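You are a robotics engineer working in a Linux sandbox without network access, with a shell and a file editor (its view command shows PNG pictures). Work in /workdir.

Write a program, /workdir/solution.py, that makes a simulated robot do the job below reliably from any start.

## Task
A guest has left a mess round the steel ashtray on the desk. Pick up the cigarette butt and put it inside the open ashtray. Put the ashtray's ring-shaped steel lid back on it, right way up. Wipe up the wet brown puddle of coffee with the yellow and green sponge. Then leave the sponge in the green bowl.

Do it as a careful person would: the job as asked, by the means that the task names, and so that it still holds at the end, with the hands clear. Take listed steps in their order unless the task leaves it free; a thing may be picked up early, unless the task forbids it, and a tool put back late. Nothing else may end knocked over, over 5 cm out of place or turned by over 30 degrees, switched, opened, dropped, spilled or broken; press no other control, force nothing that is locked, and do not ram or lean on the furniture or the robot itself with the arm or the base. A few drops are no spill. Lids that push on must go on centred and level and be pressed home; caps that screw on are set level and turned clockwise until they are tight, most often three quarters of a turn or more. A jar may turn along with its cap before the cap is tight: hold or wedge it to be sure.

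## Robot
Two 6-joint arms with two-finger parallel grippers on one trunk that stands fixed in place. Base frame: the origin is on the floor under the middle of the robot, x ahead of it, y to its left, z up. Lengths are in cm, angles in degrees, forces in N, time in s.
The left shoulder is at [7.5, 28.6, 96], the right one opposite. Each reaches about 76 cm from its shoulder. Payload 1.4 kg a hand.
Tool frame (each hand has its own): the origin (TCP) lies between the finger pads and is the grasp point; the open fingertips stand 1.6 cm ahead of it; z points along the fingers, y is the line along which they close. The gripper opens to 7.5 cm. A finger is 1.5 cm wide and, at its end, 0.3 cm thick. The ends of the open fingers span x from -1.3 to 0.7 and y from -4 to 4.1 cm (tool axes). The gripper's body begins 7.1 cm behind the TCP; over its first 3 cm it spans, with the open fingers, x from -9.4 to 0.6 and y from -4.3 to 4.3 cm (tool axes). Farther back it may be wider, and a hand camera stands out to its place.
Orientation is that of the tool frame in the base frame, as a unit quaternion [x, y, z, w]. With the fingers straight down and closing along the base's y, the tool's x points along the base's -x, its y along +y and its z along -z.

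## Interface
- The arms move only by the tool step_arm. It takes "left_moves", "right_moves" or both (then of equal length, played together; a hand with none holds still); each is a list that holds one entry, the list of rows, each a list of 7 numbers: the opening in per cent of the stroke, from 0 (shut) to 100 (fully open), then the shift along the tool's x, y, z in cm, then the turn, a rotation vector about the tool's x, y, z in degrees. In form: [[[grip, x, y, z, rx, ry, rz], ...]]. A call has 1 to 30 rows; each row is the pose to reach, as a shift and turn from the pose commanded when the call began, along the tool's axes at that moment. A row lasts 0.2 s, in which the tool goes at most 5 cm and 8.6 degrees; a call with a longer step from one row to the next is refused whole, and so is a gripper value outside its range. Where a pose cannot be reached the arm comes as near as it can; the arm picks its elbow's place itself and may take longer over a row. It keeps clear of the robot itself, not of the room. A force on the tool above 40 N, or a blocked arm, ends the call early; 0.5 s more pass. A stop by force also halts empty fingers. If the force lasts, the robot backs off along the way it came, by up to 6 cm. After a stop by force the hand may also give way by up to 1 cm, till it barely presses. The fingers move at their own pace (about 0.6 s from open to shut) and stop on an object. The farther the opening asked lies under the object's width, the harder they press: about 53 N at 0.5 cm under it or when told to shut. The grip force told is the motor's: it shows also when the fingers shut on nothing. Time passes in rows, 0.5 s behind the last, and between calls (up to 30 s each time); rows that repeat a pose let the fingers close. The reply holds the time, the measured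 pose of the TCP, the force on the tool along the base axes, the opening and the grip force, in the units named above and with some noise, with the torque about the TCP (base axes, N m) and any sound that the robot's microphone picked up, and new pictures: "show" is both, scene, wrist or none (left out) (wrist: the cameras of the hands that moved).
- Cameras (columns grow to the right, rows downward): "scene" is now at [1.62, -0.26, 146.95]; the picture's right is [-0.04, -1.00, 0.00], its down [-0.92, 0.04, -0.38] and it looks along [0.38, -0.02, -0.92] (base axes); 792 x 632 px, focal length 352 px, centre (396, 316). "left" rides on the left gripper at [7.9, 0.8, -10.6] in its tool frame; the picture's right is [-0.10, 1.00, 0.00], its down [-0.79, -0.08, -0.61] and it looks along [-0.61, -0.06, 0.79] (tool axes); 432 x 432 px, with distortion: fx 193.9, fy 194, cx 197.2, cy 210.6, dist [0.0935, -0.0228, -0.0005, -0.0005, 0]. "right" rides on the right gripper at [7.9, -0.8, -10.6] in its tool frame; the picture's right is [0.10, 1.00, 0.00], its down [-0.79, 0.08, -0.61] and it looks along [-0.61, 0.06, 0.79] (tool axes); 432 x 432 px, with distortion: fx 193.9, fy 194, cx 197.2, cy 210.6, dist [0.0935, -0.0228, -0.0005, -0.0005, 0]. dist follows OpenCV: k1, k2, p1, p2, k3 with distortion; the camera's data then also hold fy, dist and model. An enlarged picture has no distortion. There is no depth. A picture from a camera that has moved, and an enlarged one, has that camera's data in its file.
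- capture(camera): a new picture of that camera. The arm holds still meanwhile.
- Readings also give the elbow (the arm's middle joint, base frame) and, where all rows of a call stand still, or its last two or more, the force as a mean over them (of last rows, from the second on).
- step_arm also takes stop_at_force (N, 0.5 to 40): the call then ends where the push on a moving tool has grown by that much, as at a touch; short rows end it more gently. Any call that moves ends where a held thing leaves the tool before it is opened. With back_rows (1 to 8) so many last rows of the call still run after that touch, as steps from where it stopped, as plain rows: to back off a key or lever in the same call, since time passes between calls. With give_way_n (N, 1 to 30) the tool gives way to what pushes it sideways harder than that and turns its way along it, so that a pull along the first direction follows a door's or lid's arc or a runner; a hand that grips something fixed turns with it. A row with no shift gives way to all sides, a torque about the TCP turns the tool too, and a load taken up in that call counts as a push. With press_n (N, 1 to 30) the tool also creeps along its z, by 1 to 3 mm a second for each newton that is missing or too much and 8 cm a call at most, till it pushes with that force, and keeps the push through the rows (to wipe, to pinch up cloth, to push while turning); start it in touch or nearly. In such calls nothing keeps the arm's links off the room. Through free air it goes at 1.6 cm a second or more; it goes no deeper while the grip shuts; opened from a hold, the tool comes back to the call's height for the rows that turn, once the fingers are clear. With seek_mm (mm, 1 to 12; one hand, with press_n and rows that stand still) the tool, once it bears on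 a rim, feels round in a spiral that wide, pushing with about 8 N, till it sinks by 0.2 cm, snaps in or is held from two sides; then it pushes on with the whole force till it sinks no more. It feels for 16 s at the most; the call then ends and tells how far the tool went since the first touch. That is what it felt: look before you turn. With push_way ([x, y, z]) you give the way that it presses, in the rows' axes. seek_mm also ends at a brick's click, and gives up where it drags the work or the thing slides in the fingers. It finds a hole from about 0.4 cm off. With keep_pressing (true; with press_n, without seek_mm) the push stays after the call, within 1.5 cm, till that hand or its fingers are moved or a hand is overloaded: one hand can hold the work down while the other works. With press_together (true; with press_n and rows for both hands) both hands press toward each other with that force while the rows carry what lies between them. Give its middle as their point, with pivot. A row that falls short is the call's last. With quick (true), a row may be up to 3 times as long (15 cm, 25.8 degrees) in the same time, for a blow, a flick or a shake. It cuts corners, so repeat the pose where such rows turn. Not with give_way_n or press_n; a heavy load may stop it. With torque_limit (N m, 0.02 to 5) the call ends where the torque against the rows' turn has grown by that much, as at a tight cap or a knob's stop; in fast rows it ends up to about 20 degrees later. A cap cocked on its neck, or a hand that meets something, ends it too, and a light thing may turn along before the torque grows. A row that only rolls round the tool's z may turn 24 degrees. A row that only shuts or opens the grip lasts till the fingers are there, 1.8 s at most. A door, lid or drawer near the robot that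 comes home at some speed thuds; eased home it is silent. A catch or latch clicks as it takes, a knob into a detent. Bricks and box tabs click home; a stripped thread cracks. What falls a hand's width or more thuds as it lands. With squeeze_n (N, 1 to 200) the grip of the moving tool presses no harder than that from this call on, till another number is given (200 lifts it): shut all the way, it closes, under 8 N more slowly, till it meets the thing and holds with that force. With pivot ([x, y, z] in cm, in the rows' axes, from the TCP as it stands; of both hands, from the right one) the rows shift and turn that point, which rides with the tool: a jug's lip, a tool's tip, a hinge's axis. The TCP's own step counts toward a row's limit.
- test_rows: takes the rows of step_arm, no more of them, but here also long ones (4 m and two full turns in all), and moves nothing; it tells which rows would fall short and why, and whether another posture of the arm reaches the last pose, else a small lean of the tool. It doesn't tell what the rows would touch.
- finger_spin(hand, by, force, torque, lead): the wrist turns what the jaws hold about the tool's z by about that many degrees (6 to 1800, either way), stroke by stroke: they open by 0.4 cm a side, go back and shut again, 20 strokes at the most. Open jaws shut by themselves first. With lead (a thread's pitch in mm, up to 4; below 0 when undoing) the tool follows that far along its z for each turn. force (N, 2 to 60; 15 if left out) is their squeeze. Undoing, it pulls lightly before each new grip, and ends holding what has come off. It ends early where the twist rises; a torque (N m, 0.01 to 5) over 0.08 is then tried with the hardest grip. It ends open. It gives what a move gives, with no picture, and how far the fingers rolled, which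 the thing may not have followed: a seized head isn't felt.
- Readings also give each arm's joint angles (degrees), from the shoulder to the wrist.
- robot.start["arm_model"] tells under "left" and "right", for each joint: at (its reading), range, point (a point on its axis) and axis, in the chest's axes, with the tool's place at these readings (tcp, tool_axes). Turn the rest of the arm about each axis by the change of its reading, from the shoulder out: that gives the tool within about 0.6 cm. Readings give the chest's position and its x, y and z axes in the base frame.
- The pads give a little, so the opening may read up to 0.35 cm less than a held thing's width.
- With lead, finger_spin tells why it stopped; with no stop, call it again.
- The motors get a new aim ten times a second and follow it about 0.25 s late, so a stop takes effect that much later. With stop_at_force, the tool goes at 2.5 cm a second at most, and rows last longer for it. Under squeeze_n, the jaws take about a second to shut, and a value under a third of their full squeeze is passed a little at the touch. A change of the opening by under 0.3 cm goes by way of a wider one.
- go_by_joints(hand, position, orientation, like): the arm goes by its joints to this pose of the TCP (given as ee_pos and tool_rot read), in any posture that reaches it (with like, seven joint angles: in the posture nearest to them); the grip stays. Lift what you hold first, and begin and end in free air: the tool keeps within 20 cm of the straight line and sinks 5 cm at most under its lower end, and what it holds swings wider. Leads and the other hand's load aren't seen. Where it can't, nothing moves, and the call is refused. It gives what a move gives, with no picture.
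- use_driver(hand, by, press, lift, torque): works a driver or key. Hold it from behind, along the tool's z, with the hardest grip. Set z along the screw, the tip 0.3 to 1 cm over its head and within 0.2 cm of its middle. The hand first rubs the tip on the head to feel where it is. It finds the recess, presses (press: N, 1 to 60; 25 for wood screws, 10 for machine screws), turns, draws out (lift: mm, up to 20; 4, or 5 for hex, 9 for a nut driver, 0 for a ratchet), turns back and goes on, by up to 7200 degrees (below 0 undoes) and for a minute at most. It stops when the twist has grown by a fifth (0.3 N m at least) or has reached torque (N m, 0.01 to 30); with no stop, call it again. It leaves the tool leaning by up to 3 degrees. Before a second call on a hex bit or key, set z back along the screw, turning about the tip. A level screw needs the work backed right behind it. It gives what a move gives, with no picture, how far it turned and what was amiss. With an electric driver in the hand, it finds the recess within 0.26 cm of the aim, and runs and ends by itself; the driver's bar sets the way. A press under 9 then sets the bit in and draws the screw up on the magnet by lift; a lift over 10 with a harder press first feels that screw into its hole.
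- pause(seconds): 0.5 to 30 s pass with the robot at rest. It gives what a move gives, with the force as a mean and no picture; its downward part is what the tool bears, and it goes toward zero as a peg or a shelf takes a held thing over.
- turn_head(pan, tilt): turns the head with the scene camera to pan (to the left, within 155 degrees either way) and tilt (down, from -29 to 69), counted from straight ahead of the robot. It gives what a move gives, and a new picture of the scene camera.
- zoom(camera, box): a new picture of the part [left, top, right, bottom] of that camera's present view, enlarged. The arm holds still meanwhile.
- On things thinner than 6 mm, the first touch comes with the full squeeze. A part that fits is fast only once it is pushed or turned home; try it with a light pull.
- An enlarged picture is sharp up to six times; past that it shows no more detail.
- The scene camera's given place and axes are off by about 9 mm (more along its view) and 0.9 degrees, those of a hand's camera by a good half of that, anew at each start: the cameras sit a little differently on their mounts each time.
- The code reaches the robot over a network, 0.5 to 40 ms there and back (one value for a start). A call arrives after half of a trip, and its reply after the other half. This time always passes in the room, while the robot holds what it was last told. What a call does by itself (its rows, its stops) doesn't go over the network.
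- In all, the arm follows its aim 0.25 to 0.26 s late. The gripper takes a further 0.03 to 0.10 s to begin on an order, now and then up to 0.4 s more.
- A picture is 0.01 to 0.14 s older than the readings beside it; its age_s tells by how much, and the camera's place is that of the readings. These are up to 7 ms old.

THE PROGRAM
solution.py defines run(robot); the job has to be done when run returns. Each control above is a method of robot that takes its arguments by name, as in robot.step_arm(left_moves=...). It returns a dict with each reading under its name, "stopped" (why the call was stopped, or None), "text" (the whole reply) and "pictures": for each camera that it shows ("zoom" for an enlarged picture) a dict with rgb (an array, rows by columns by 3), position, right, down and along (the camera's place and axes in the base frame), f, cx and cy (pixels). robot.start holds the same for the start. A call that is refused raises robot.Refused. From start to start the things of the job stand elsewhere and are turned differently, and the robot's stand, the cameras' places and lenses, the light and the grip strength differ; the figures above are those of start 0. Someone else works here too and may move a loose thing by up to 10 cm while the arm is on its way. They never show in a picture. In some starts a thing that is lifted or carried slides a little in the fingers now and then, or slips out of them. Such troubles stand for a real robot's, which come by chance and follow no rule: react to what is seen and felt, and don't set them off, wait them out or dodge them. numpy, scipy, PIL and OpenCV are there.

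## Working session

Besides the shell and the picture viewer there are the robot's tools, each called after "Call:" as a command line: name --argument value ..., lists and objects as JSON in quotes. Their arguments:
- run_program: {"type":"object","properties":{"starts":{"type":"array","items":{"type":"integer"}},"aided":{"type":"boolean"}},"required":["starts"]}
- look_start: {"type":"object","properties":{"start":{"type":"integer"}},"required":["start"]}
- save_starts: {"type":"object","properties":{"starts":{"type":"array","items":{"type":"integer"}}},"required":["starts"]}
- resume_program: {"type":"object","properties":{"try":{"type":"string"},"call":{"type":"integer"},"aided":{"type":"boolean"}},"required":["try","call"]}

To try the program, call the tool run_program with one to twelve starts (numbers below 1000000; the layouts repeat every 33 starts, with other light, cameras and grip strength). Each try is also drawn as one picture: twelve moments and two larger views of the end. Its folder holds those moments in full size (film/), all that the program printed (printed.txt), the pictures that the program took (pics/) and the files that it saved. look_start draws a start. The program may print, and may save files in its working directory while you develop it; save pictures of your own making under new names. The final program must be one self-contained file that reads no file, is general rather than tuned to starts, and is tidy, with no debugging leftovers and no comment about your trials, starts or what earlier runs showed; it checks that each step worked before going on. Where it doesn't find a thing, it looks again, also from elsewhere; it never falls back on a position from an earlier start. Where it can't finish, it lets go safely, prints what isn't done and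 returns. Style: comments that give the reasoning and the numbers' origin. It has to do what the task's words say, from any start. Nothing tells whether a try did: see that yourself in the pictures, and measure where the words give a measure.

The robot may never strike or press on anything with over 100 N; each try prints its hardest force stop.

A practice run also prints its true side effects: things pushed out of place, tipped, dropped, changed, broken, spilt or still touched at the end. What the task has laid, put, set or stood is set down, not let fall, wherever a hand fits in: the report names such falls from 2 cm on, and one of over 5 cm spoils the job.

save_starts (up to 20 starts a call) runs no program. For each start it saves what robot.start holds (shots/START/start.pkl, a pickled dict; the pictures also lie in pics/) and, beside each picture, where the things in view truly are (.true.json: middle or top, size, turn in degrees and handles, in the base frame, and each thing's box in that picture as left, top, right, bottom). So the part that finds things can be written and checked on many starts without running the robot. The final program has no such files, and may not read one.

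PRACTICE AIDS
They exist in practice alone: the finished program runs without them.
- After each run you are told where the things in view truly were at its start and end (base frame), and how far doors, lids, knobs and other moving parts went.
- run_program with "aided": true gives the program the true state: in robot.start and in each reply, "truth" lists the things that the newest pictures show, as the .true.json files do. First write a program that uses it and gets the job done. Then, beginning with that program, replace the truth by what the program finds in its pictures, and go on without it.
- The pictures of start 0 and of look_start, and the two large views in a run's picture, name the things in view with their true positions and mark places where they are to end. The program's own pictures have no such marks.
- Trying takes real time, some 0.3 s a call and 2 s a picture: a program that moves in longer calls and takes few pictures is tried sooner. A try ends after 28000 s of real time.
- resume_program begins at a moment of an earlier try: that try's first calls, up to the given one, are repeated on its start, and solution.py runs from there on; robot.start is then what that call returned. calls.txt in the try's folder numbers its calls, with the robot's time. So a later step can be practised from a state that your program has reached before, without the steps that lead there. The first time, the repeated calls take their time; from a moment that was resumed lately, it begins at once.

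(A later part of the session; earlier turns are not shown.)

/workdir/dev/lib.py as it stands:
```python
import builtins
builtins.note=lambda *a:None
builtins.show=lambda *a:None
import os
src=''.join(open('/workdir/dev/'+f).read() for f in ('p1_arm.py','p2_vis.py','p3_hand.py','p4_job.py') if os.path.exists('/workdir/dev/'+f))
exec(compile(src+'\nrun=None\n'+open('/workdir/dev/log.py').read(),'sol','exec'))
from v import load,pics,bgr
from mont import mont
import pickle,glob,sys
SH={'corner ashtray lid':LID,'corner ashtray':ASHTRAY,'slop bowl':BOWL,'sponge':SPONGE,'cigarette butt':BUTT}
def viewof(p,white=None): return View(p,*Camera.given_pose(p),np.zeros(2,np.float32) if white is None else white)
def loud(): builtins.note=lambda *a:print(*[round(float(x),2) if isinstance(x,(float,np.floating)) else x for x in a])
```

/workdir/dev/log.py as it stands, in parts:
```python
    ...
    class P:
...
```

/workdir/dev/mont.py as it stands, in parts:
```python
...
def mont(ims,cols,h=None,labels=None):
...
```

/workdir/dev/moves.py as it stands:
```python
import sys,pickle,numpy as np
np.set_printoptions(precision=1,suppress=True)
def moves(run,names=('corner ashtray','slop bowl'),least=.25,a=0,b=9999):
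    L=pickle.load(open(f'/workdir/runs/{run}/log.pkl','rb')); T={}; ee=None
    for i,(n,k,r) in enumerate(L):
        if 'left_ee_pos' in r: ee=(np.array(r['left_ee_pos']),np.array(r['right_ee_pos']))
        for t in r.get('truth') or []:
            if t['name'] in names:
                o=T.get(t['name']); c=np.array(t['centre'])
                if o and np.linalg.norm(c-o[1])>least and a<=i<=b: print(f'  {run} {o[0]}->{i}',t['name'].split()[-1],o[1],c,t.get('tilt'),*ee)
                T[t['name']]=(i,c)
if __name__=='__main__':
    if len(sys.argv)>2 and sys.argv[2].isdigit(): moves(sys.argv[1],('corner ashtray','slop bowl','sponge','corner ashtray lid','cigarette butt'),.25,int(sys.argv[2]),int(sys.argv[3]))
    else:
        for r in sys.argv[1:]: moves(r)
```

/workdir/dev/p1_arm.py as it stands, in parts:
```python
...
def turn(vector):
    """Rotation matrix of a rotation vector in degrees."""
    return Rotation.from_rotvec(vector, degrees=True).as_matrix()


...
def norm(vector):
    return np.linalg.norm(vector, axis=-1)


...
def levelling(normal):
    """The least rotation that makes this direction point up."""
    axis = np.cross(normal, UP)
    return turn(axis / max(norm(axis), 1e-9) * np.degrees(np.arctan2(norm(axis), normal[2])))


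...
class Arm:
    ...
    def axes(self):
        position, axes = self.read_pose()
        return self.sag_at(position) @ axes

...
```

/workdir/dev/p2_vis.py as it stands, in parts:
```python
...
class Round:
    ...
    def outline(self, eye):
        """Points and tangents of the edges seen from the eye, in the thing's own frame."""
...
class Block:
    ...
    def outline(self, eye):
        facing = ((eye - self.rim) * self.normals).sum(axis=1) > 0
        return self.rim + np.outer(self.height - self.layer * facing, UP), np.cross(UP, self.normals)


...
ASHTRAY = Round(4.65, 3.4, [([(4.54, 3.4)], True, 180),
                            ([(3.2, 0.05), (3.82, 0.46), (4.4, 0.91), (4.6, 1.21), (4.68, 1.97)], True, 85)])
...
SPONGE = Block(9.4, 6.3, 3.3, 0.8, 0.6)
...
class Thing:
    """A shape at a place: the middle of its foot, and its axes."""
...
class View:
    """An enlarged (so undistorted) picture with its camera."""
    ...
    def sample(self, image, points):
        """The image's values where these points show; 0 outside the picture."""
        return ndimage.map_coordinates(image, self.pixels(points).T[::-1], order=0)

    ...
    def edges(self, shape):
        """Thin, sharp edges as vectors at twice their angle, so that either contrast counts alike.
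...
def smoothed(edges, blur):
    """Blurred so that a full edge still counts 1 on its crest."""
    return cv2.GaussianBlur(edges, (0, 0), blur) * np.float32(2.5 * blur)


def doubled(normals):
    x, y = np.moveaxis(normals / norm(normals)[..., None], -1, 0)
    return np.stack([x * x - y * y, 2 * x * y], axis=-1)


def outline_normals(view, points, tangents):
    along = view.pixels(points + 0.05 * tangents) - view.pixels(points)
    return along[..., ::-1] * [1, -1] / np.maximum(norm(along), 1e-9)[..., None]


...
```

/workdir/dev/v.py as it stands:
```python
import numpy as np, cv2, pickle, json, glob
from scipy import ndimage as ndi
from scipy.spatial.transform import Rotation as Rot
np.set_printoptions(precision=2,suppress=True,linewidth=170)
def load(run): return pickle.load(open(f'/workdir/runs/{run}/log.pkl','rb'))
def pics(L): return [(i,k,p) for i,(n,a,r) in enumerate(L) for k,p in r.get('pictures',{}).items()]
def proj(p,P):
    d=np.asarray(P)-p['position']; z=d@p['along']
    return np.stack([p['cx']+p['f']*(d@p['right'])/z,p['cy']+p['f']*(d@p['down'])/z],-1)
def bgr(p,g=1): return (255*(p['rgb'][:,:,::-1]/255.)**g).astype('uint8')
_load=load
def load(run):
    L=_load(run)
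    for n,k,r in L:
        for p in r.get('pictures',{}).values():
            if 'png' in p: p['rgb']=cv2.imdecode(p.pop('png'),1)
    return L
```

View /workdir/runs/012_start4/film.png

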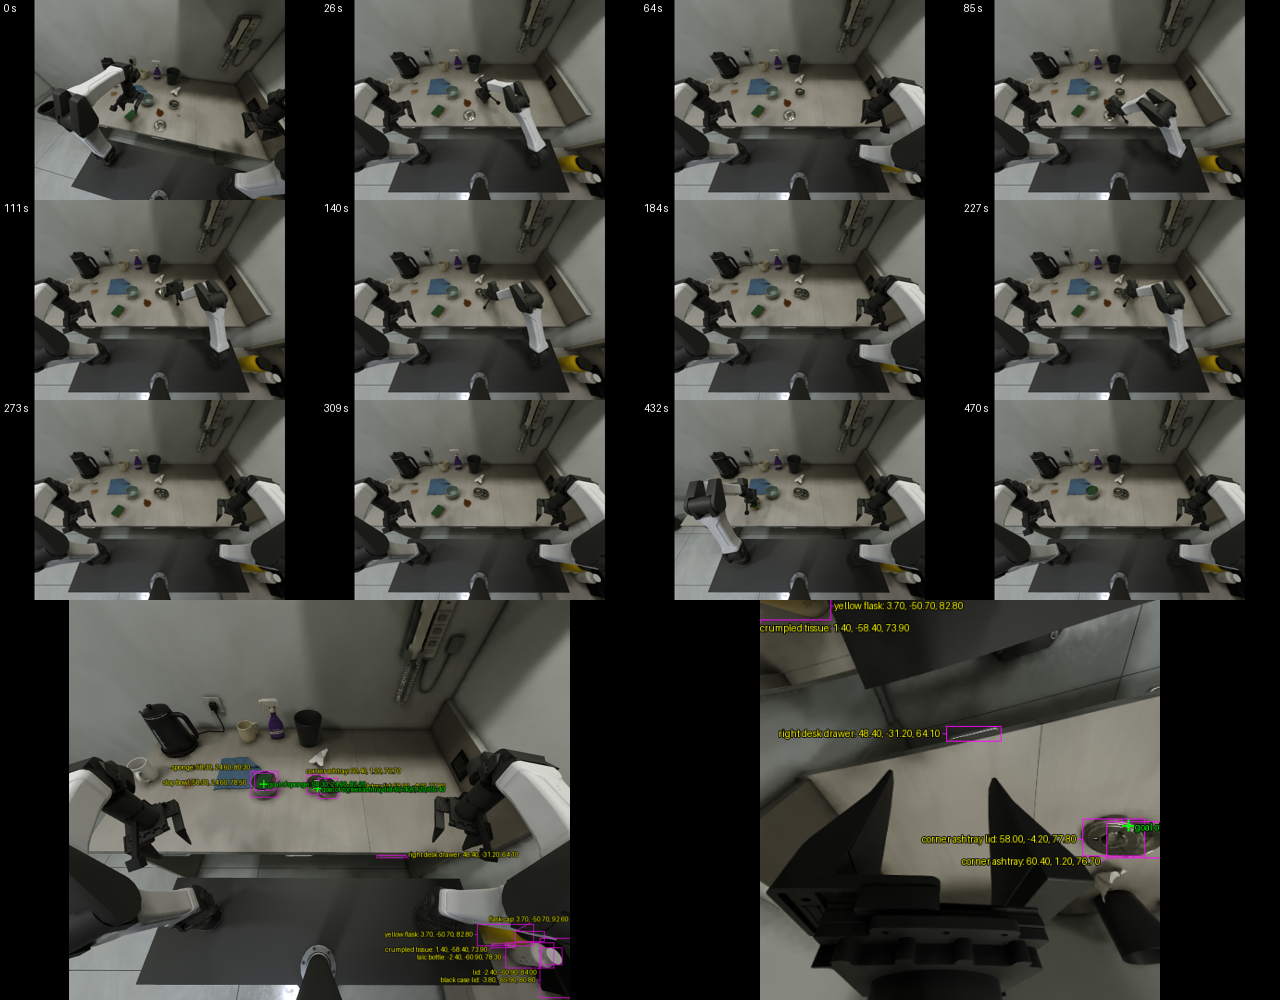

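```bash
cd /workdir/dev; awk '$1>=60 && $1<=135' ../runs/012_start4/notes.txt | cut -c1-200; cat zs.py mont.py
```

```text
60    butt? [63.31  0.69 75.35] 2.2 0.88 0.93 [5.15 3.7 ] 0.34 0.64
60 lid on? [-22.6   8.6   0. ] 0.0
60 cost 0.55
60 plan lid right [0.45 3.5  1.6 ] [ 44.08  42.47 108.2  -13.68   3.23   0.79]
62   fit 14 lid hand [36.78  9.46 75.84] n [-1.38  0.01] d [-0.28  0.88 -0.34] s 0.66 true [37.2, 8.3, 75.7] 0
62 sight [36.59  9.47 75.91] shift [-2.78  0.86  0.91] sag [-1.9   2.95  0.04]
64   fit 15 lid hand [36.42  9.29 76.05] n [0.16 0.35] d [-0.17 -0.18  0.14] s 0.6 true [37.2, 8.3, 75.7] 0
64 sight [36.43  9.31 76.06] shift [-2.94  0.71  1.06] sag [-1.79  2.58  0.04]
67    lower 77.89 [ 0.05 -0.04 77.89] [1.16 0.69 1.61]
68    lower 77.69 [ 0.   -0.11 77.69] [0.24 0.16 2.39]
69   fit 16 lid hand [36.45  9.21 76.03] n [ 0.19 -0.74] d [ 0.02 -0.1  -0.03] s 0.47 true [37.2, 8.3, 75.7] 0
69 sight [36.45  9.21 76.03] shift [-2.91  0.59  1.03] sag [-1.79  2.58  0.04]
69 lid off [ 0.02  0.01 -0.17]
70 take 3.4 [38.41  6.28 77.65] [-1.   -1.75  1.87]
72   fit 17 lid hand [36.53  8.94 77.53] n [ 0.21 -0.46] d [ 0.16 -0.03 -0.03] s 0.57 true [37.1, 7.8, 77.2] 0
72 load [0.48 3.31 1.79] [-0.65 -0.01 -0.76] 3.39
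72 cost 0.02
75   fit 18 lid hand [59.03  0.6  83.05] n [-0.08 -0.14] d [ 0.12  0.13 -0.07] s 0.46 true [58.8, 0.0, 82.8] 1
76   fit 19 lid hand [59.86  0.65 80.06] n [17.16 14.93] d [ 0.95  0.17 -3.06] s 0.42 true [58.8, 0.0, 82.8] 1
76 load [1.75 3.03 4.72] [-0.89  0.08 -0.45] 3.39
77   fit 20 lid head [62.    0.09 78.63] n [16.2  12.34] d [-0.77  0.03 -0.4 ] s 0.29 true [58.8, 0.0, 82.8] 1
79   fit 21 ashtray hand [59.53  0.08 76.62] n [-1.05 -0.38] d [ 0.47 -0.52  0.59] s 0.56 true [59.8, -0.3, 76.7] 0
79 sight [59.53  0.08 76.62] shift [-2.5   0.05  1.62] sag [-1.79  2.58  0.04]
80   fit 22 ashtray head [61.57  0.1  74.68] n [-0.18  0.13] d [-0.41  0.1  -0.32] s 0.41 true [59.8, -0.3, 76.7] 0
81   fit 23 lid head [61.64 -0.38 80.39] n [2.55 0.79] d [ 0.45 -0.84  0.29] s 0.31 true [57.0, -0.8, 83.3] 21
83   fit 24 lid hand [59.38  0.53 80.81] n [-1.63  2.55] d [0.12 0.49 0.51] s 0.5 true [57.6, -1.2, 81.9] 23
84   fit 25 lid hand [59.36  3.44 80.8 ] n [ 0.69 -1.83] d [0.1  3.4  0.49] s 0.5 true [57.6, -1.2, 81.9] 23
84 load [0.75 6.   6.11] [-0.88  0.05 -0.46] 3.39
85   fit 26 lid head [61.16  1.18 78.85] n [-0.35 -2.5 ] d [-0.71 -2.2  -0.32] s 0.01 true [57.6, -1.2, 81.9] 23
94   fit 27 lid head [60.98 -0.3  78.19] n [-1.91  0.94] d [-0.93 -0.15 -0.49] s 0.19 true [57.7, -4.8, 81.5] 22
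95 down [-0.08 -0.07 -0.01] [-1.46 -0.56  1.74]
96 down [-0.11 -0.15 -0.7 ] [-1.7  -0.41  2.3 ]
103   fit 28 bowl head [60.14 24.66 75.55] n [-0.91 -0.28] d [-0.46 -0.24  0.55] s 0.89 true [58.2, 24.5, 78.5] 0
104   fit 29 lid head [62.39 -4.94 73.91] n [-7.68 -8.86] d [ 0.39 -0.44 -1.09] s 0.38 true [57.7, -4.9, 77.9] 26
105   fit 30 lid head [43.94 35.81 74.54] n [ 0.64 -0.77] d [-0.21  0.41 -0.46] s 0.18 true [57.7, -4.9, 77.9] 26
106   fit 31 lid head [60.68 -4.28 76.42] n [-11.17 -22.51] d [-1.32  0.22  1.42] s 0.68 true [57.7, -4.9, 77.9] 26
107   fit 32 ashtray head [41.56 34.05 77.59] n [-5.23  0.5 ] d [-1.19 -1.    2.59] s 0.31 true [59.8, -0.3, 76.7] 0
108   fit 33 ashtray head [40.4  32.05 77.12] n [11.71  4.  ] d [-2.35 -3.    2.12] s 0.33 true [59.8, -0.3, 76.7] 0
109   fit 34 sponge head [42.57 34.56 74.64] n [-0.34 -1.36] d [ 0.15  0.17 -0.36] s 1.01 true [40.2, 34.1, 76.6] None
109    butt? [63.14  0.86 75.35] 2.23 0.95 0.81 [4.27 3.67] 0.29 0.47
110    butt? [63.31  0.69 75.35] 2.19 0.87 0.89 [5.1  4.38] 0.34 0.62
110 lid on? [-1.93 -4.23  2.21] 26.01
110 cost 4.92
110 plan lid right [0.45 3.5  1.6 ] [ 24.46  50.    98.81 -17.57 -14.93  51.78]
112   fit 35 lid hand [57.77 -3.98 78.36] n [-10.19 -23.54] d [ 0.24  0.2  -0.47] s 0.65 true [57.7, -4.9, 77.9] 26
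112 sight [57.94 -4.16 78.34] shift [-2.1   0.07  1.12] sag [-3.17  2.17 -0.31]
114   fit 36 lid hand [57.89 -4.44 78.41] n [-11.68 -22.81] d [-0.05 -0.28  0.07] s 0.61 true [57.7, -4.9, 77.9] 26
114 sight [57.86 -4.45 78.37] shift [-2.18 -0.23  1.15] sag [-3.28  2.8  -0.22]
117    lower 78.85 [ 0.03  0.05 79.04] [0.05 0.68 2.78]
118    lower 78.65 [ 0.02  0.06 79.02] [-1.22 -0.15  4.23]
119   fit 37 lid hand [57.77 -4.44 78.38] n [-10.98 -22.44] d [-0.09  0.02  0.02] s 0.55 true [57.7, -4.9, 77.9] 26
119 sight [57.77 -4.44 78.38] shift [-2.26 -0.21  1.17] sag [-3.28  2.8  -0.22]
119 lid off [-0.09 -0.05 -0.84]
119 TROUBLE the fingers did not get round the lid's ring
126   fit 38 bowl head [60.11 24.65 75.57] n [-0.85 -0.33] d [-0.49 -0.25  0.57] s 0.9 true [58.2, 24.5, 78.5] 0
127   fit 39 lid head [61.21 -4.16 75.76] n [ -9.45 -20.17] d [-0.44 -0.01  0.76] s 0.49 true [57.8, -4.7, 77.8] 25
128   fit 40 lid head [64.33  0.9  74.6 ] n [-2.62  1.19] d [ 0.23 -0.2  -0.4 ] s 0.27 true [57.8, -4.7, 77.8] 25
129   fit 41 lid head [43.98 35.89 74.76] n [0.87 0.08] d [-0.17  0.14 -0.24] s 0.18 true [57.8, -4.7, 77.8] 25
130   fit 42 lid head [60.71 -4.11 76.37] n [-10.   -21.47] d [-0.94  0.04  1.37] s 0.7 true [57.8, -4.7, 77.8] 25
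131   fit 43 ashtray head [41.4  33.95 77.71] n [-3.95  0.29] d [-1.35 -1.1   2.71] s 0.32 true [60.2, 0.5, 76.7] 0
132   fit 44 ashtray head [40.67 31.68 77.48] n [-4.26 12.3 ] d [-2.08 -3.37  2.48] s 0.32 true [60.2, 0.5, 76.7] 0
133   fit 45 sponge head [42.59 34.58 74.6 ] n [-0.37 -1.43] d [ 0.18  0.19 -0.4 ] s 1.0 true [40.2, 34.1, 76.6] None
133    butt? [63.51  1.39 75.35] 2.04 1.24 0.72 [4.8  4.13] 0.3 0.5
134    butt? [63.67  1.46 75.35] 2.16 0.89 0.84 [5.13 3.5 ] 0.35 0.63
134 lid on? [-1.85 -4.07  2.09] 24.41
134 cost 5.81
134 plan lid right [0.45 3.5  1.6 ] [ 25.19  50.79  93.86  -9.6  -16.85  50.35]
from lib import *
run,a,b,cam,cols,h=sys.argv[1],int(sys.argv[2]),int(sys.argv[3]),sys.argv[4],int(sys.argv[5]),int(sys.argv[6])
L=load(run); P=[(i,p) for i,k,p in pics(L) if a<=i<=b and k=='zoom' and (cam=='all' or (L[i][1]['camera']=='scene')==(cam=='scene'))]
cv2.imwrite('/workdir/dev/a.png',mont([bgr(p,.8) for i,p in P],cols,h,[i for i,p in P]))
import sys,cv2,numpy as np
def mont(ims,cols,h=None,labels=None):
    if h: ims=[cv2.resize(i,(int(round(i.shape[1]*h/i.shape[0])),h),interpolation=cv2.INTER_AREA if h<i.shape[0] else cv2.INTER_CUBIC) for i in ims]
    H=max(i.shape[0] for i in ims); W=max(i.shape[1] for i in ims)
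    rows=(len(ims)+cols-1)//cols; out=np.zeros((rows*H,cols*W,3),np.uint8)
    for k,i in enumerate(ims):
        i=i.copy()
        if labels: cv2.putText(i,str(labels[k]),(4,16),0,0.55,(0,255,255),1)
        out[k//cols*H:k//cols*H+i.shape[0],k%cols*W:k%cols*W+i.shape[1]]=i
    return out
if __name__=='__main__':
    out,cols,h=sys.argv[1],int(sys.argv[2]),int(sys.argv[3])
    cv2.imwrite(out,mont([cv2.imread(f) for f in sys.argv[4:]],cols,h,[f.split('/')[-1][:-4] for f in sys.argv[4:]]))
```

```bash
cd /workdir/dev; R=../runs/012_start4; python3 mont.py a.png 4 400 $R/fit0{14,16,17,18,19,21,24,37}.jpg
```

```text
(no output)
```

View /workdir/dev/a.png

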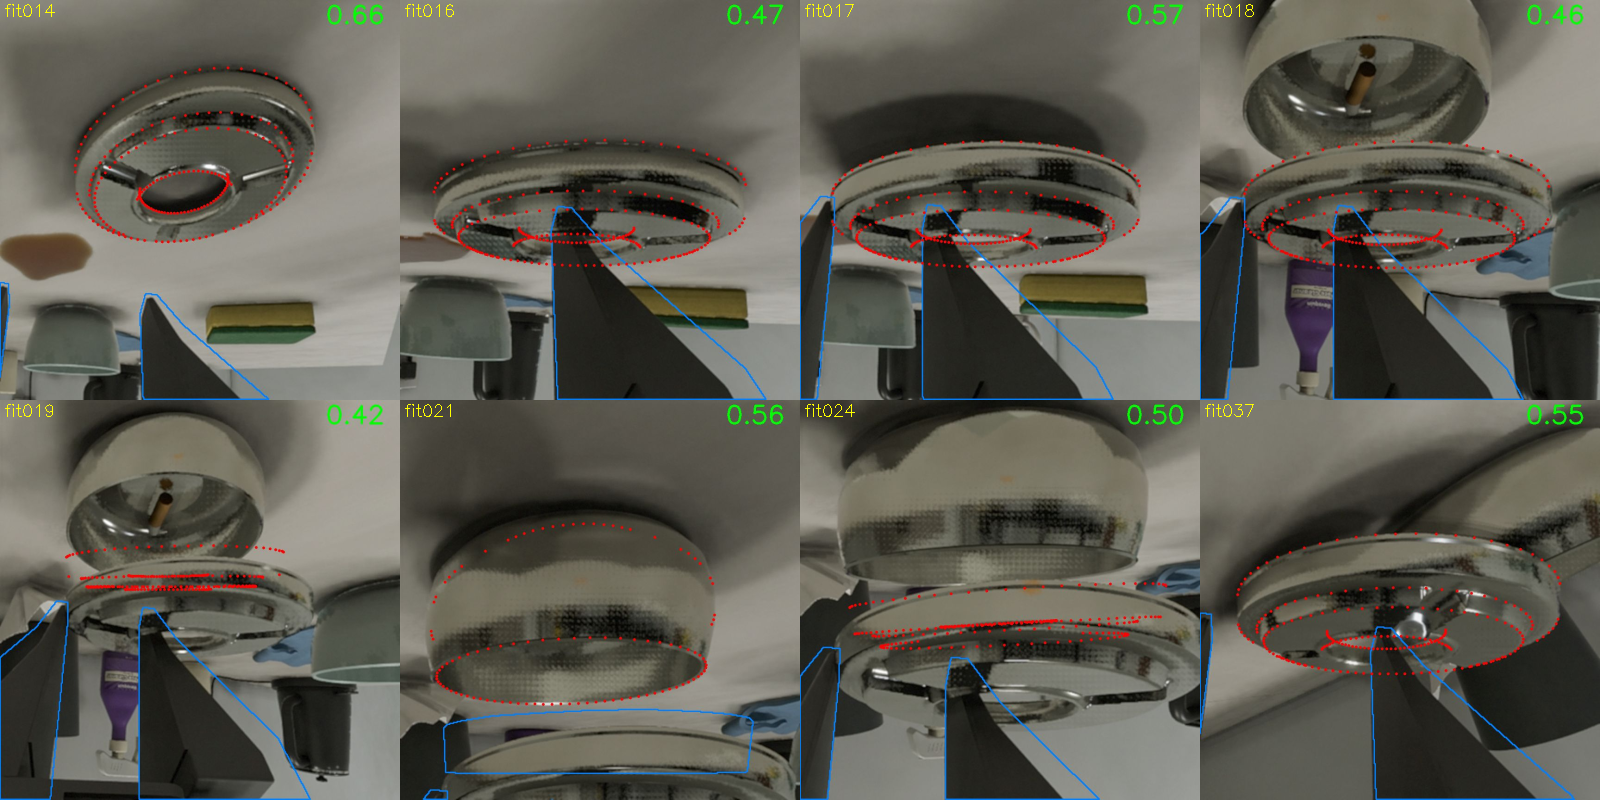

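```bash
cd /workdir/dev; awk '$1>=36 && $1<=125' ../runs/012_start9/notes.txt | grep -v 'lower\|butt?\|sponge head\|lid head\|bowl head' | cut -c1-160; echo; awk '($1>=20 && $1<=34) || ($1>=188 && $1<=279)' ../runs/012_start11/notes.txt | grep -v 'lower\|sponge head\|lid head\|ashtray head' | cut -c1-160
```

```text
37   fit 8 ashtray hand [ 64.48 -10.94  72.88] n [10.79  5.99] d [ 1.39  1.02 -2.12] s 0.56 true [62.8, -12.3, 76.7] 0
37 sight [66.39 -9.88 73.54] shift [ 2.85  4.13 -1.46] sag [  2.49 -12.19   0.  ]
39   fit 9 ashtray hand [ 64.51 -10.65  73.27] n [ 2.06 -1.24] d [-1.89 -0.77 -0.27] s 0.31 true [61.5, -12.6, 76.7] 0
39 TROUBLE a thing is no longer where it was seen
48   fit 12 ashtray head [ 61.52 -14.3   75.46] n [-0.52 -0.08] d [-0.48  0.    0.46] s 0.82 true [61.1, -12.7, 76.7] 0
49 cost 0.56
52   fit 14 ashtray hand [ 64.81 -10.46  73.81] n [-1.67  3.21] d [ 2.94  3.94 -1.19] s 0.54 true [61.1, -12.7, 76.7] 0
52 TROUBLE a thing is no longer where it was seen
60   fit 17 ashtray head [ 61.47 -14.27  75.51] n [-0.39 -0.24] d [-0.53  0.03  0.51] s 0.82 true [61.1, -12.7, 76.7] 0
61 cost 0.56
64   fit 19 ashtray hand [ 64.75 -10.31  73.72] n [-0.71  2.22] d [ 2.88  4.09 -1.28] s 0.55 true [61.1, -12.7, 76.7] 0
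64 TROUBLE a thing is no longer where it was seen
84   fit 22 ashtray head [ 61.71 -14.4   75.17] n [-0.13  0.68] d [-0.29 -0.1   0.17] s 0.82 true [61.1, -12.7, 76.7] 0
86 cost -0.92
86 plan butt right 3.2 [-12.01  62.73  58.6   60.9   -2.81   2.68]
88 sight [ 50.71 -38.69  75.  ] shift [1.78 1.06 0.  ] sag [  2.49 -12.19   0.  ]
90 sight [ 49.61 -38.44  75.  ] shift [0.67 1.31 0.  ] sag [  2.49 -12.19   0.  ]
99 sight [ 48.74 -38.35  74.87] shift [-0.19  1.4  -0.13] sag [  2.49 -12.19   0.  ]
99 butt off [-0.87  0.12  0.  ] -0.1 1.44
107 sight [ 48.83 -38.46  74.85] shift [-0.1   1.29 -0.15] sag [  2.49 -12.19   0.  ]
107 butt off [-0.03 -0.02  0.  ] -0.03 1.74
108 take 0.62 [ 49.23 -38.18  76.44] [-1.25  0.32  4.84]
108 cost 0.56
111   fit 24 ashtray hand [ 64.63 -10.41  73.51] n [-0.31  1.18] d [ 2.89  2.7  -1.35] s 0.53 true [61.1, -12.7, 76.7] 0
111 TROUBLE a thing is no longer where it was seen
119   fit 27 ashtray head [ 60.24 -15.84  75.48] n [-0.41 -0.24] d [-0.36  0.21  0.48] s 0.82 true [59.9, -14.3, 76.7] 0
120 cost 0.44
123   fit 29 ashtray hand [ 62.98 -12.43  74.59] n [-8.59 -1.47] d [ 2.37  3.54 -0.41] s 0.56 true [59.9, -14.3, 76.7] 0
123 sight [ 61.69 -12.64  74.17] shift [ 1.09  3.32 -0.83] sag [ 3.21 -3.46 -0.27]
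125   fit 30 ashtray hand [ 61.37 -13.06  74.32] n [ 1.85 -0.63] d [-0.33 -0.42  0.15] s 0.43 true [59.9, -14.3, 76.7] 0
125 sight [ 61.37 -13.06  74.32] shift [ 0.87  2.87 -0.68] sag [ 3.21 -3.46 -0.27]

20    tip 84 0.19 15.01 113.94
20    tip 81 0.21 13.3 128.47
20 mount right [ 0.43  0.06 -0.63 -0.01  0.05  0.3 ] [ 0.15 -0.61  0.38 -0.26 -0.34  0.27 -0.18  0.61]
22    butt? [ 41.   -17.44  75.35] 2.11 0.8 -0.13 [4.03 4.71] 0.39 0.71
22 sight [ 40.91 -17.73  75.  ] shift [0.88 0.78 0.  ] sag [0. 0. 0.]
24    butt? [ 41.12 -17.34  75.35] 2.12 0.81 -0.15 [4.09 5.06] 0.39 0.71
24 sight [ 41.04 -17.63  75.  ] shift [1.   0.88 0.  ] sag [0. 0. 0.]
33 TROUBLE a thing is no longer where it was seen
188    butt? [ 53.45 -11.9   75.35] 0.95 0.46 0.45 [4.08 3.75] 0.26 0.41
189    butt? [ 53.29 -11.87  75.35] 1.07 0.78 0.64 [3.65 4.54] 0.32 0.52
189 cost 0.21
192   fit 46 bowl hand [68.12 28.77 75.66] n [-4.33 -4.67] d [0.89 0.64 0.76] s 0.64 true [67.3, 28.5, 78.7] 4
192 sight [68.12 28.77 75.66] shift [0.69 0.51 0.62] sag [-0.17 -1.49  0.01]
194   fit 47 bowl hand [67.97 28.5  75.31] n [-2.25 -2.36] d [ 0.38  0.3  -0.31] s 0.4 true [67.3, 28.5, 78.7] 4
194 TROUBLE a thing is no longer where it was seen
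200   fit 48 bowl head [66.43 27.78 75.78] n [-2.11 -3.26] d [-0.47  0.08  0.78] s 0.93 true [67.3, 28.5, 78.7] 4
201    butt? [ 53.43 -11.91  75.35] 0.99 0.51 0.44 [4.21 3.84] 0.26 0.4
202    butt? [ 53.28 -11.88  75.35] 1.08 0.78 0.63 [3.59 4.83] 0.32 0.52
202 cost 0.21
205   fit 50 bowl hand [68.14 28.78 75.74] n [-4.43 -4.77] d [1.24 1.08 0.74] s 0.65 true [67.3, 28.5, 78.7] 4
205 sight [68.14 28.78 75.74] shift [0.7 0.5 0.7] sag [-0.17 -1.49  0.01]
207   fit 51 bowl hand [67.88 28.67 75.13] n [-0.67 -1.18] d [ 0.28  0.48 -0.57] s 0.36 true [67.3, 28.5, 78.7] 4
207 TROUBLE a thing is no longer where it was seen
213   fit 52 bowl head [66.44 27.79 75.77] n [-2.08 -3.28] d [-0.46  0.09  0.77] s 0.93 true [67.3, 28.5, 78.7] 4
216 cost 0.21
219   fit 56 bowl hand [68.17 28.78 75.71] n [-4.53 -4.71] d [1.27 1.09 0.71] s 0.65 true [67.3, 28.5, 78.7] 4
219 sight [68.17 28.78 75.71] shift [0.71 0.51 0.66] sag [-0.17 -1.49  0.01]
221   fit 57 bowl hand [67.96 28.73 75.32] n [-1.88 -2.03] d [ 0.35  0.52 -0.34] s 0.35 true [67.3, 28.5, 78.7] 4
221 TROUBLE a thing is no longer where it was seen
244   fit 58 bowl head [66.45 27.79 75.76] n [-2.13 -3.29] d [-0.45 -0.26  0.76] s 0.94 true [67.3, 28.5, 78.7] 4
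248 sponge in? [-20.88   7.76   3.7 ]
248 cost 0.51
248 plan sponge left 43 [  8.99  31.61 128.89 -21.94   2.96  -2.96]
250   fit 63 sponge hand [49.26 38.33 75.13] n [-1.15 -2.28] d [0.86 0.93 0.13] s 0.9 true [48.9, 38.0, 76.6] None
250 sight [49.07 37.96 75.07] shift [0.67 0.56 0.07] sag [-2.22  0.04  0.03]
252   fit 64 sponge hand [48.96 38.19 75.08] n [-0.33 -0.29] d [-0.11  0.23  0.01] s 0.87 true [48.9, 38.0, 76.6] None
252 sight [48.92 38.16 75.08] shift [0.52 0.76 0.08] sag [-2.45  0.42  0.04]
259   fit 65 sponge hand [49.13 38.18 75.04] n [-1.08 -0.05] d [ 0.21  0.02 -0.03] s 0.62 true [48.9, 38.0, 76.6] None
259 sight [49.13 38.18 75.04] shift [0.67 0.77 0.04] sag [-2.45  0.42  0.04]
259 sponge off [ 0.36  0.16 -1.19]
260 take 3.69 [48.29 37.95 77.84] [-0.76 -0.69  1.99]
261 cost 0.0
264   fit 66 bowl hand [67.69 28.32 75.68] n [-2.41 -2.44] d [ 0.12 -0.15  0.63] s 0.68 true [67.3, 28.5, 78.7] 4
264 sight [67.69 28.32 75.68] shift [0.49 0.32 0.67] sag [-2.45  0.42  0.04]
266   fit 67 bowl hand [67.71 28.37 75.74] n [-2.51 -2.77] d [0.32 0.35 0.08] s 0.56 true [67.3, 28.5, 78.7] 4
266 sight [67.71 28.37 75.74] shift [0.51 0.34 0.73] sag [-2.45  0.42  0.04]
279 stowed 0 [-0.03  0.2   3.46] [-0.05  0.2  -0.4 ]
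```

```bash
cd /workdir/dev; python3 mont.py a.png 4 400 ../runs/012_start9/fit0{08,09,14,29,30}.jpg ../runs/012_start11/fit0{46,47,67}.jpg; python3 moves.py 012_start9
```

```text
  012_start9 37->38 ashtray [ 62.8 -12.3  76.7] [ 61.5 -12.6  76.7] 0 [20.7 40.5 98.2] [ 60.5 -11.9  78.5]
  012_start9 40->41 ashtray [ 61.5 -12.6  76.7] [ 61.1 -12.7  76.7] 0 [20.7 40.5 98.2] [ 59.8 -12.2  82.4]
  012_start9 112->113 ashtray [ 61.1 -12.7  76.7] [ 59.9 -14.3  76.7] 0 [20.7 40.5 98.2] [ 49.5 -37.6  82.8]
  012_start9 125->126 ashtray [ 59.9 -14.3  76.7] [ 60.5 -14.1  76.7] 0 [20.7 40.5 98.2] [ 61.5 -12.8  79.3]
```

View /workdir/dev/a.png

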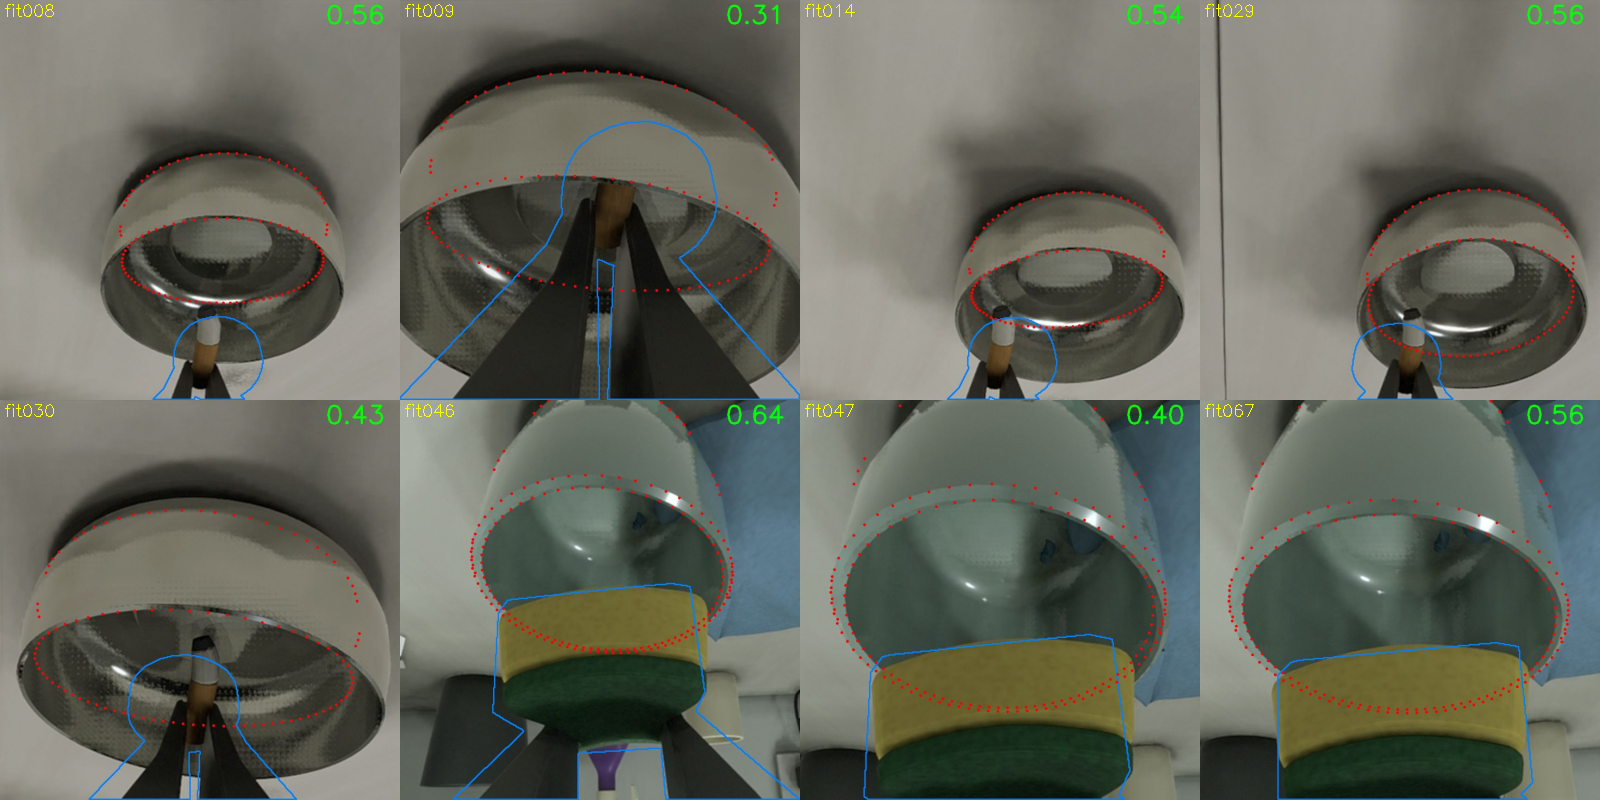

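```bash
cd /workdir/dev; cat lib.py; ls ../runs; nproc
```

```text
import builtins
builtins.note=lambda *a:None
builtins.show=lambda *a:None
import os
src=''.join(open('/workdir/dev/'+f).read() for f in ('p1_arm.py','p2_vis.py','p3_hand.py','p4_job.py') if os.path.exists('/workdir/dev/'+f))
exec(compile(src+'\nrun=None\n'+open('/workdir/dev/log.py').read(),'sol','exec'))
from v import load,pics,bgr
from mont import mont
import pickle,glob,sys
SH={'corner ashtray lid':LID,'corner ashtray':ASHTRAY,'slop bowl':BOWL,'sponge':SPONGE,'cigarette butt':BUTT}
def viewof(p,white=None): return View(p,*Camera.given_pose(p),np.zeros(2,np.float32) if white is None else white)
def loud(): builtins.note=lambda *a:print(*[round(float(x),2) if isinstance(x,(float,np.floating)) else x for x in a])
002_start0
003_start5
004_start1
004_start15
004_start3
004_start4
004_start7
004_start9
005_start4
005_start7
006_start1
006_start7
007_start12
007_start14
008_start12
008_start14
009_start0
009_start12
009_start3
009_start7
010_start17
011_start0
011_start1
011_start12
011_start3
011_start5
011_start6
012_start10
012_start11
012_start2
012_start4
012_start7
012_start8
012_start9
2
```

```bash
cd /workdir/dev; cat >> lib.py <<'E'
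def fitsof(run):
    """(index, record, view, guess, result) for every fit of a run"""
    L=load(run); F=pickle.load(open('/workdir/runs/%s/fits.pkl'%run,'rb')); P={i:p for i,k,p in pics(L) if k=='zoom'}
    for n,f in enumerate(F):
        p=P[f['call']]
        v=View(p,f['origin'],f['axes'],f['white']); v.hidden=cv2.imdecode(f['hidden'],0)
        s=SH[f['name']]
        yield n,f,v,Thing(s,*f['guess']),Thing(s,*f['result'])
E
cat v.py; cat > t3.py <<'E'
from lib import *
np.set_printoptions(precision=2,suppress=True)
ims=[]
for n,f,v,g,r in fitsof('012_start9'):
    if n in (8,14,29,30):
        e=norm(v.edges(ASHTRAY))
        ims.append(cv2.cvtColor((255*e).astype('uint8'),8))
        ims.append(v.rgb[:,:,::-1].copy())
cv2.imwrite('a.png',mont(ims,4,432))
E
python3 t3.py
```

```text
import numpy as np, cv2, pickle, json, glob
from scipy import ndimage as ndi
from scipy.spatial.transform import Rotation as Rot
np.set_printoptions(precision=2,suppress=True,linewidth=170)
def load(run): return pickle.load(open(f'/workdir/runs/{run}/log.pkl','rb'))
def pics(L): return [(i,k,p) for i,(n,a,r) in enumerate(L) for k,p in r.get('pictures',{}).items()]
def proj(p,P):
    d=np.asarray(P)-p['position']; z=d@p['along']
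    return np.stack([p['cx']+p['f']*(d@p['right'])/z,p['cy']+p['f']*(d@p['down'])/z],-1)
def bgr(p,g=1): return (255*(p['rgb'][:,:,::-1]/255.)**g).astype('uint8')
_load=load
def load(run):
    L=_load(run)
    for n,k,r in L:
        for p in r.get('pictures',{}).values():
            if 'png' in p: p['rgb']=cv2.imdecode(p.pop('png'),1)
    return L
```

View /workdir/dev/a.png

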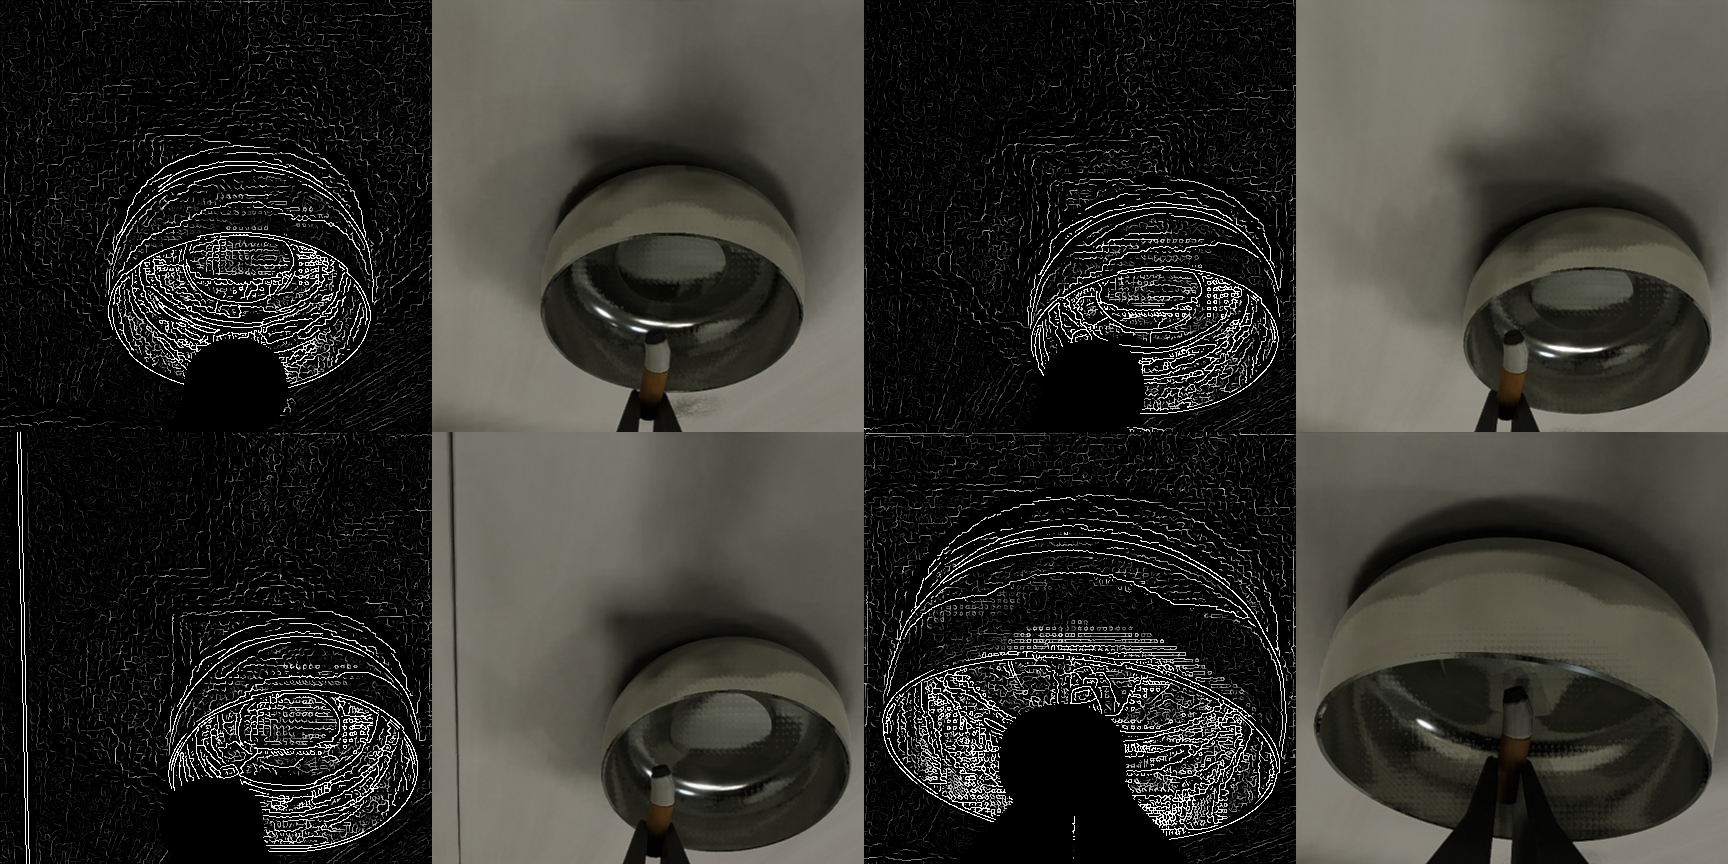

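```bash
cd /workdir/dev; cat > bench.py <<'E'
from lib import *
import time
def fit2(view, guess, across, depth, tilt, seed=0, cap=1.0, clutter=0.0, n=20000, stages=((4, 200), (2.5, 80), (1.6, 25), (1.1, 6), (1.1, 3)), budget=2400, cache={}):
    if cache.get('v') is not view: cache['v']=view; cache['e']=view.edges(guess.shape)
    edges, random = cache['e'], np.random.default_rng(seed)
    sight = levelling((view.origin - guess.foot) / norm(view.origin - guess.foot))
    spread = np.array([across, across, depth, tilt, tilt, max(tilt, 3) if guess.shape is SPONGE else 0.01])
    def posed(x): return Thing(guess.shape, guess.foot + x[:3] @ sight, guess.axes @ turn(x[3:]))
    def pixels(poses):
        matrices = (view.matrix @ guess.axes @ turn(poses[:, 3:])).astype(np.float32)
        shifts = ((guess.foot + poses[:, :3] @ sight - view.origin) @ view.matrix.T).astype(np.float32)
        image = (matrices.reshape(-1, 3) @ points.T.astype(np.float32)).reshape(len(poses), 3, -1) + shifts[:, :, None]
        return image[:, 0] / image[:, 2], image[:, 1] / image[:, 2]
    def scores(poses):
        match = cv2.remap(field, *pixels(poses), cv2.INTER_LINEAR).reshape(len(poses), -1) @ doubled(normals).ravel()
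        return match / visible - 0.004 * ((poses / spread) ** 2).sum(axis=1)
    poses, best = random.normal(size=(n, 6)) * spread, np.zeros(6)
    for k,(blur, keep) in enumerate(stages):
        thing = posed(best)
        points, tangents = guess.shape.outline(thing.axes.T @ (view.origin - thing.foot))
        placed = thing.foot + points @ thing.axes.T
        normals = outline_normals(view, placed, tangents @ thing.axes.T)
        visible = max(view.sample(1 - view.hidden, placed).sum(), len(points) / 3)
        nudged = np.stack(pixels(best + 0.05 * np.r_[np.zeros((1, 6)), np.eye(6)]), axis=-1)
        effect = ((nudged[1:] - nudged[0]) * normals).sum(axis=-1) / 0.05
        scale = np.linalg.cholesky(np.linalg.inv(effect @ effect.T / len(points) / blur ** 2 + np.diag(spread ** -2.0)))
        field = smoothed(edges, blur)
        if blur>1.2:
            if clutter: field=field/np.maximum(1,smoothed(norm(edges),blur)/np.float32(clutter))[...,None]
            elif cap: field=field/np.maximum(1,norm(field)/np.float32(cap))[...,None]
        poses = poses[np.argsort(-scores(poses))[:keep]]
        for step in (0.8, 0.6, 0.5, 0.4, 0.3, 0.2, 0.15):
            trials = poses[:, None] + step * random.normal(size=(keep, budget // keep, 6)) @ scale.T
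            trials[:, 0] = poses
            marks = scores(trials.reshape(-1, 6)).reshape(keep, -1)
            poses = trials[np.arange(keep), marks.argmax(axis=1)]
        best = poses[marks.max(axis=1).argmax()]
    thing = posed(best); thing.score = marks.max()
    return thing
V={'old':dict(cap=0),'old1':dict(cap=0,seed=1),'cap':dict(),'cap1':dict(seed=1),'cl':dict(clutter=1),'cl1':dict(clutter=1,seed=1),
   'cl7':dict(clutter=1,stages=((6,300),(3.5,150),(2.2,60),(1.5,20),(1.1,6),(1.1,3)))}
if __name__=='__main__':
    out=[]; T={k:0 for k in V}
    for run in sys.argv[2:]:
        for n,f,v,g,r in fitsof(run):
            if v.rgb.shape[1]!=432 or f['name']=='sponge': continue
            res={}
            for k,o in V.items():
                t=time.time(); x=fit2(v,g,*f['prior'],**o); T[k]+=time.time()-t; res[k]=(x.score,x.crown,x.axes[:,2])
            out.append((run,n,f['name'],f['prior'],res))
    pickle.dump(out,open(sys.argv[1],'wb')); print({k:round(t/len(out),2) for k,t in T.items()})
E
cat > bench2.py <<'E'
import pickle,numpy as np,sys
O=sum((pickle.load(open(f,'rb')) for f in sys.argv[1:]),[]); bad={k:0 for k in O[0][4]}
for run,n,name,prior,res in O:
    b=max(res.values(),key=lambda r:r[0]); w=[k for k,r in res.items() if np.linalg.norm(r[1]-b[1])>0.5]
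    for k in w: bad[k]+=1
    if w: print(run,n,name[-7:],prior[0],'%.2f'%b[0],' '.join('%s:%.2f/%.1f'%(k,res[k][0],np.linalg.norm(res[k][1]-b[1])) for k in w))
print(len(O),bad)
E
export OMP_NUM_THREADS=1; (python3 bench.py b1.pkl $(cd ../runs; ls -d 011*) & python3 bench.py b2.pkl $(cd ../runs; ls -d 012*); wait); python3 bench2.py b1.pkl b2.pkl
```

```text
{'old': 0.24, 'old1': 0.22, 'cap': 0.23, 'cap1': 0.23, 'cl': 0.23, 'cl1': 0.23, 'cl7': 0.27}
{'old': 0.22, 'old1': 0.21, 'cap': 0.21, 'cap1': 0.22, 'cl': 0.22, 'cl1': 0.22, 'cl7': 0.26}
011_start12 20 ashtray 0.6 0.70 cap:0.66/0.6 cap1:0.65/0.5 cl:0.64/0.6 cl1:0.64/0.6 cl7:0.64/0.6
011_start5 14 ray lid 1.2 0.05 old:0.04/3.6 old1:0.04/3.6 cap:0.04/3.6 cl:0.04/3.7
012_start2 20 ashtray 0.6 0.63 old:0.61/0.6 cap:0.61/0.6 cap1:0.61/0.6 cl:0.61/0.6 cl1:0.61/0.6 cl7:0.50/0.6
012_start4 19 ray lid 1 0.43 old:0.42/3.3 old1:0.29/1.3
012_start4 24 ray lid 0.4 0.50 cap1:0.49/0.8 cl1:0.48/0.6
012_start4 25 ray lid 1 0.51 old:0.50/1.9 old1:0.50/1.9
012_start9 8 ashtray 1.2 0.66 old:0.56/3.9
012_start9 9 ashtray 0.4 0.34 old:0.31/1.3 cl:0.31/1.3 cl1:0.31/1.3 cl7:0.31/1.3
182 {'old': 6, 'old1': 3, 'cap': 3, 'cap1': 3, 'cl': 4, 'cl1': 4, 'cl7': 3}
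```

```bash
cd /workdir/dev; cat > bench3.py <<'E'
from bench import *
S7=((6,300),(3.5,150),(2.2,60),(1.5,20),(1.1,6),(1.1,3))
S8=((4,400),(2.5,200),(1.6,100),(1.1,20),(1.1,3))
V={'old':dict(cap=0),'cap':dict(),'cap.7':dict(cap=.7),'cl':dict(clutter=1),'cap7':dict(stages=S7),'cap8':dict(stages=S8,budget=4000,n=30000),'cl8':dict(clutter=1,stages=S8,budget=4000,n=30000)}
out=[]; T={k:0 for k in V}; rng=np.random.default_rng(5)
for run in sys.argv[2:]:
    for n,f,v,g,r in fitsof(run):
        if v.rgb.shape[1]!=432 or f['name']=='sponge' or f['prior'][0]<.6 or r.score<.5: continue
        if run=='012_start4' and n>40: continue
        ref=max((fit2(v,r,1.2,2,8,seed=s) for s in range(3)),key=lambda t:t.score) if run=='012_start9' else r
        ref=fit2(v,ref,.3,.3,1)
        for rep in range(2):
            g=Thing(ref.shape,ref.foot+rng.normal(size=3)*1.2,turn(rng.normal(size=3)*[3,3,0])@ref.axes)
            res={'ref':(9,ref.crown,0)}
            for k,o in V.items():
                t=time.time(); x=fit2(v,g,1.2,1.2,3,seed=rep,**o); T[k]+=time.time()-t; res[k]=(x.score,x.crown,x.axes[:,2])
            out.append((run,n,f['name'],f['prior'],res))
pickle.dump(out,open(sys.argv[1],'wb')); print({k:round(t/len(out),2) for k,t in T.items()})
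E
export OMP_NUM_THREADS=1; (python3 bench3.py b1.pkl $(cd ../runs; ls -d 011*) & python3 bench3.py b2.pkl $(cd ../runs; ls -d 012*); wait); python3 bench2.py b1.pkl b2.pkl | cut -c1-170
```

```text
{'old': 0.19, 'cap': 0.2, 'cap.7': 0.21, 'cl': 0.2, 'cap7': 0.24, 'cap8': 0.34, 'cl8': 0.33}
{'old': 0.17, 'cap': 0.18, 'cap.7': 0.18, 'cl': 0.18, 'cap7': 0.21, 'cap8': 0.3, 'cl8': 0.3}
011_start1 20 ashtray 0.6 9.00 cap.7:0.64/1.1 cl:0.64/0.7 cap7:0.63/0.6 cl8:0.64/0.6
011_start1 20 ashtray 0.6 9.00 cap.7:0.63/0.6
011_start12 20 ashtray 0.6 9.00 cap8:0.68/0.7
011_start3 27 ashtray 0.6 9.00 cap7:0.42/3.6
012_start11 24 ashtray 0.6 9.00 cl8:0.63/1.2
012_start2 20 ashtray 0.6 9.00 old:0.67/0.6 cap:0.68/0.6 cap.7:0.67/0.6 cl:0.68/0.6 cap8:0.68/0.6 cl8:0.67/0.6
012_start2 20 ashtray 0.6 9.00 old:0.65/0.6 cap:0.66/0.6 cl:0.66/0.6 cap8:0.66/0.6 cl8:0.66/0.6
012_start4 21 ashtray 0.6 9.00 old:0.56/7.2 cl:0.56/7.2 cap7:0.55/7.2 cap8:0.56/7.2 cl8:0.56/7.2
012_start9 19 ashtray 1.2 9.00 cap.7:0.56/1.8
012_start9 41 ashtray 0.6 9.00 cap.7:0.52/0.7 cap7:0.50/0.6
124 {'ref': 0, 'old': 3, 'cap': 2, 'cap.7': 5, 'cl': 4, 'cap7': 4, 'cap8': 4, 'cl8': 5}
```

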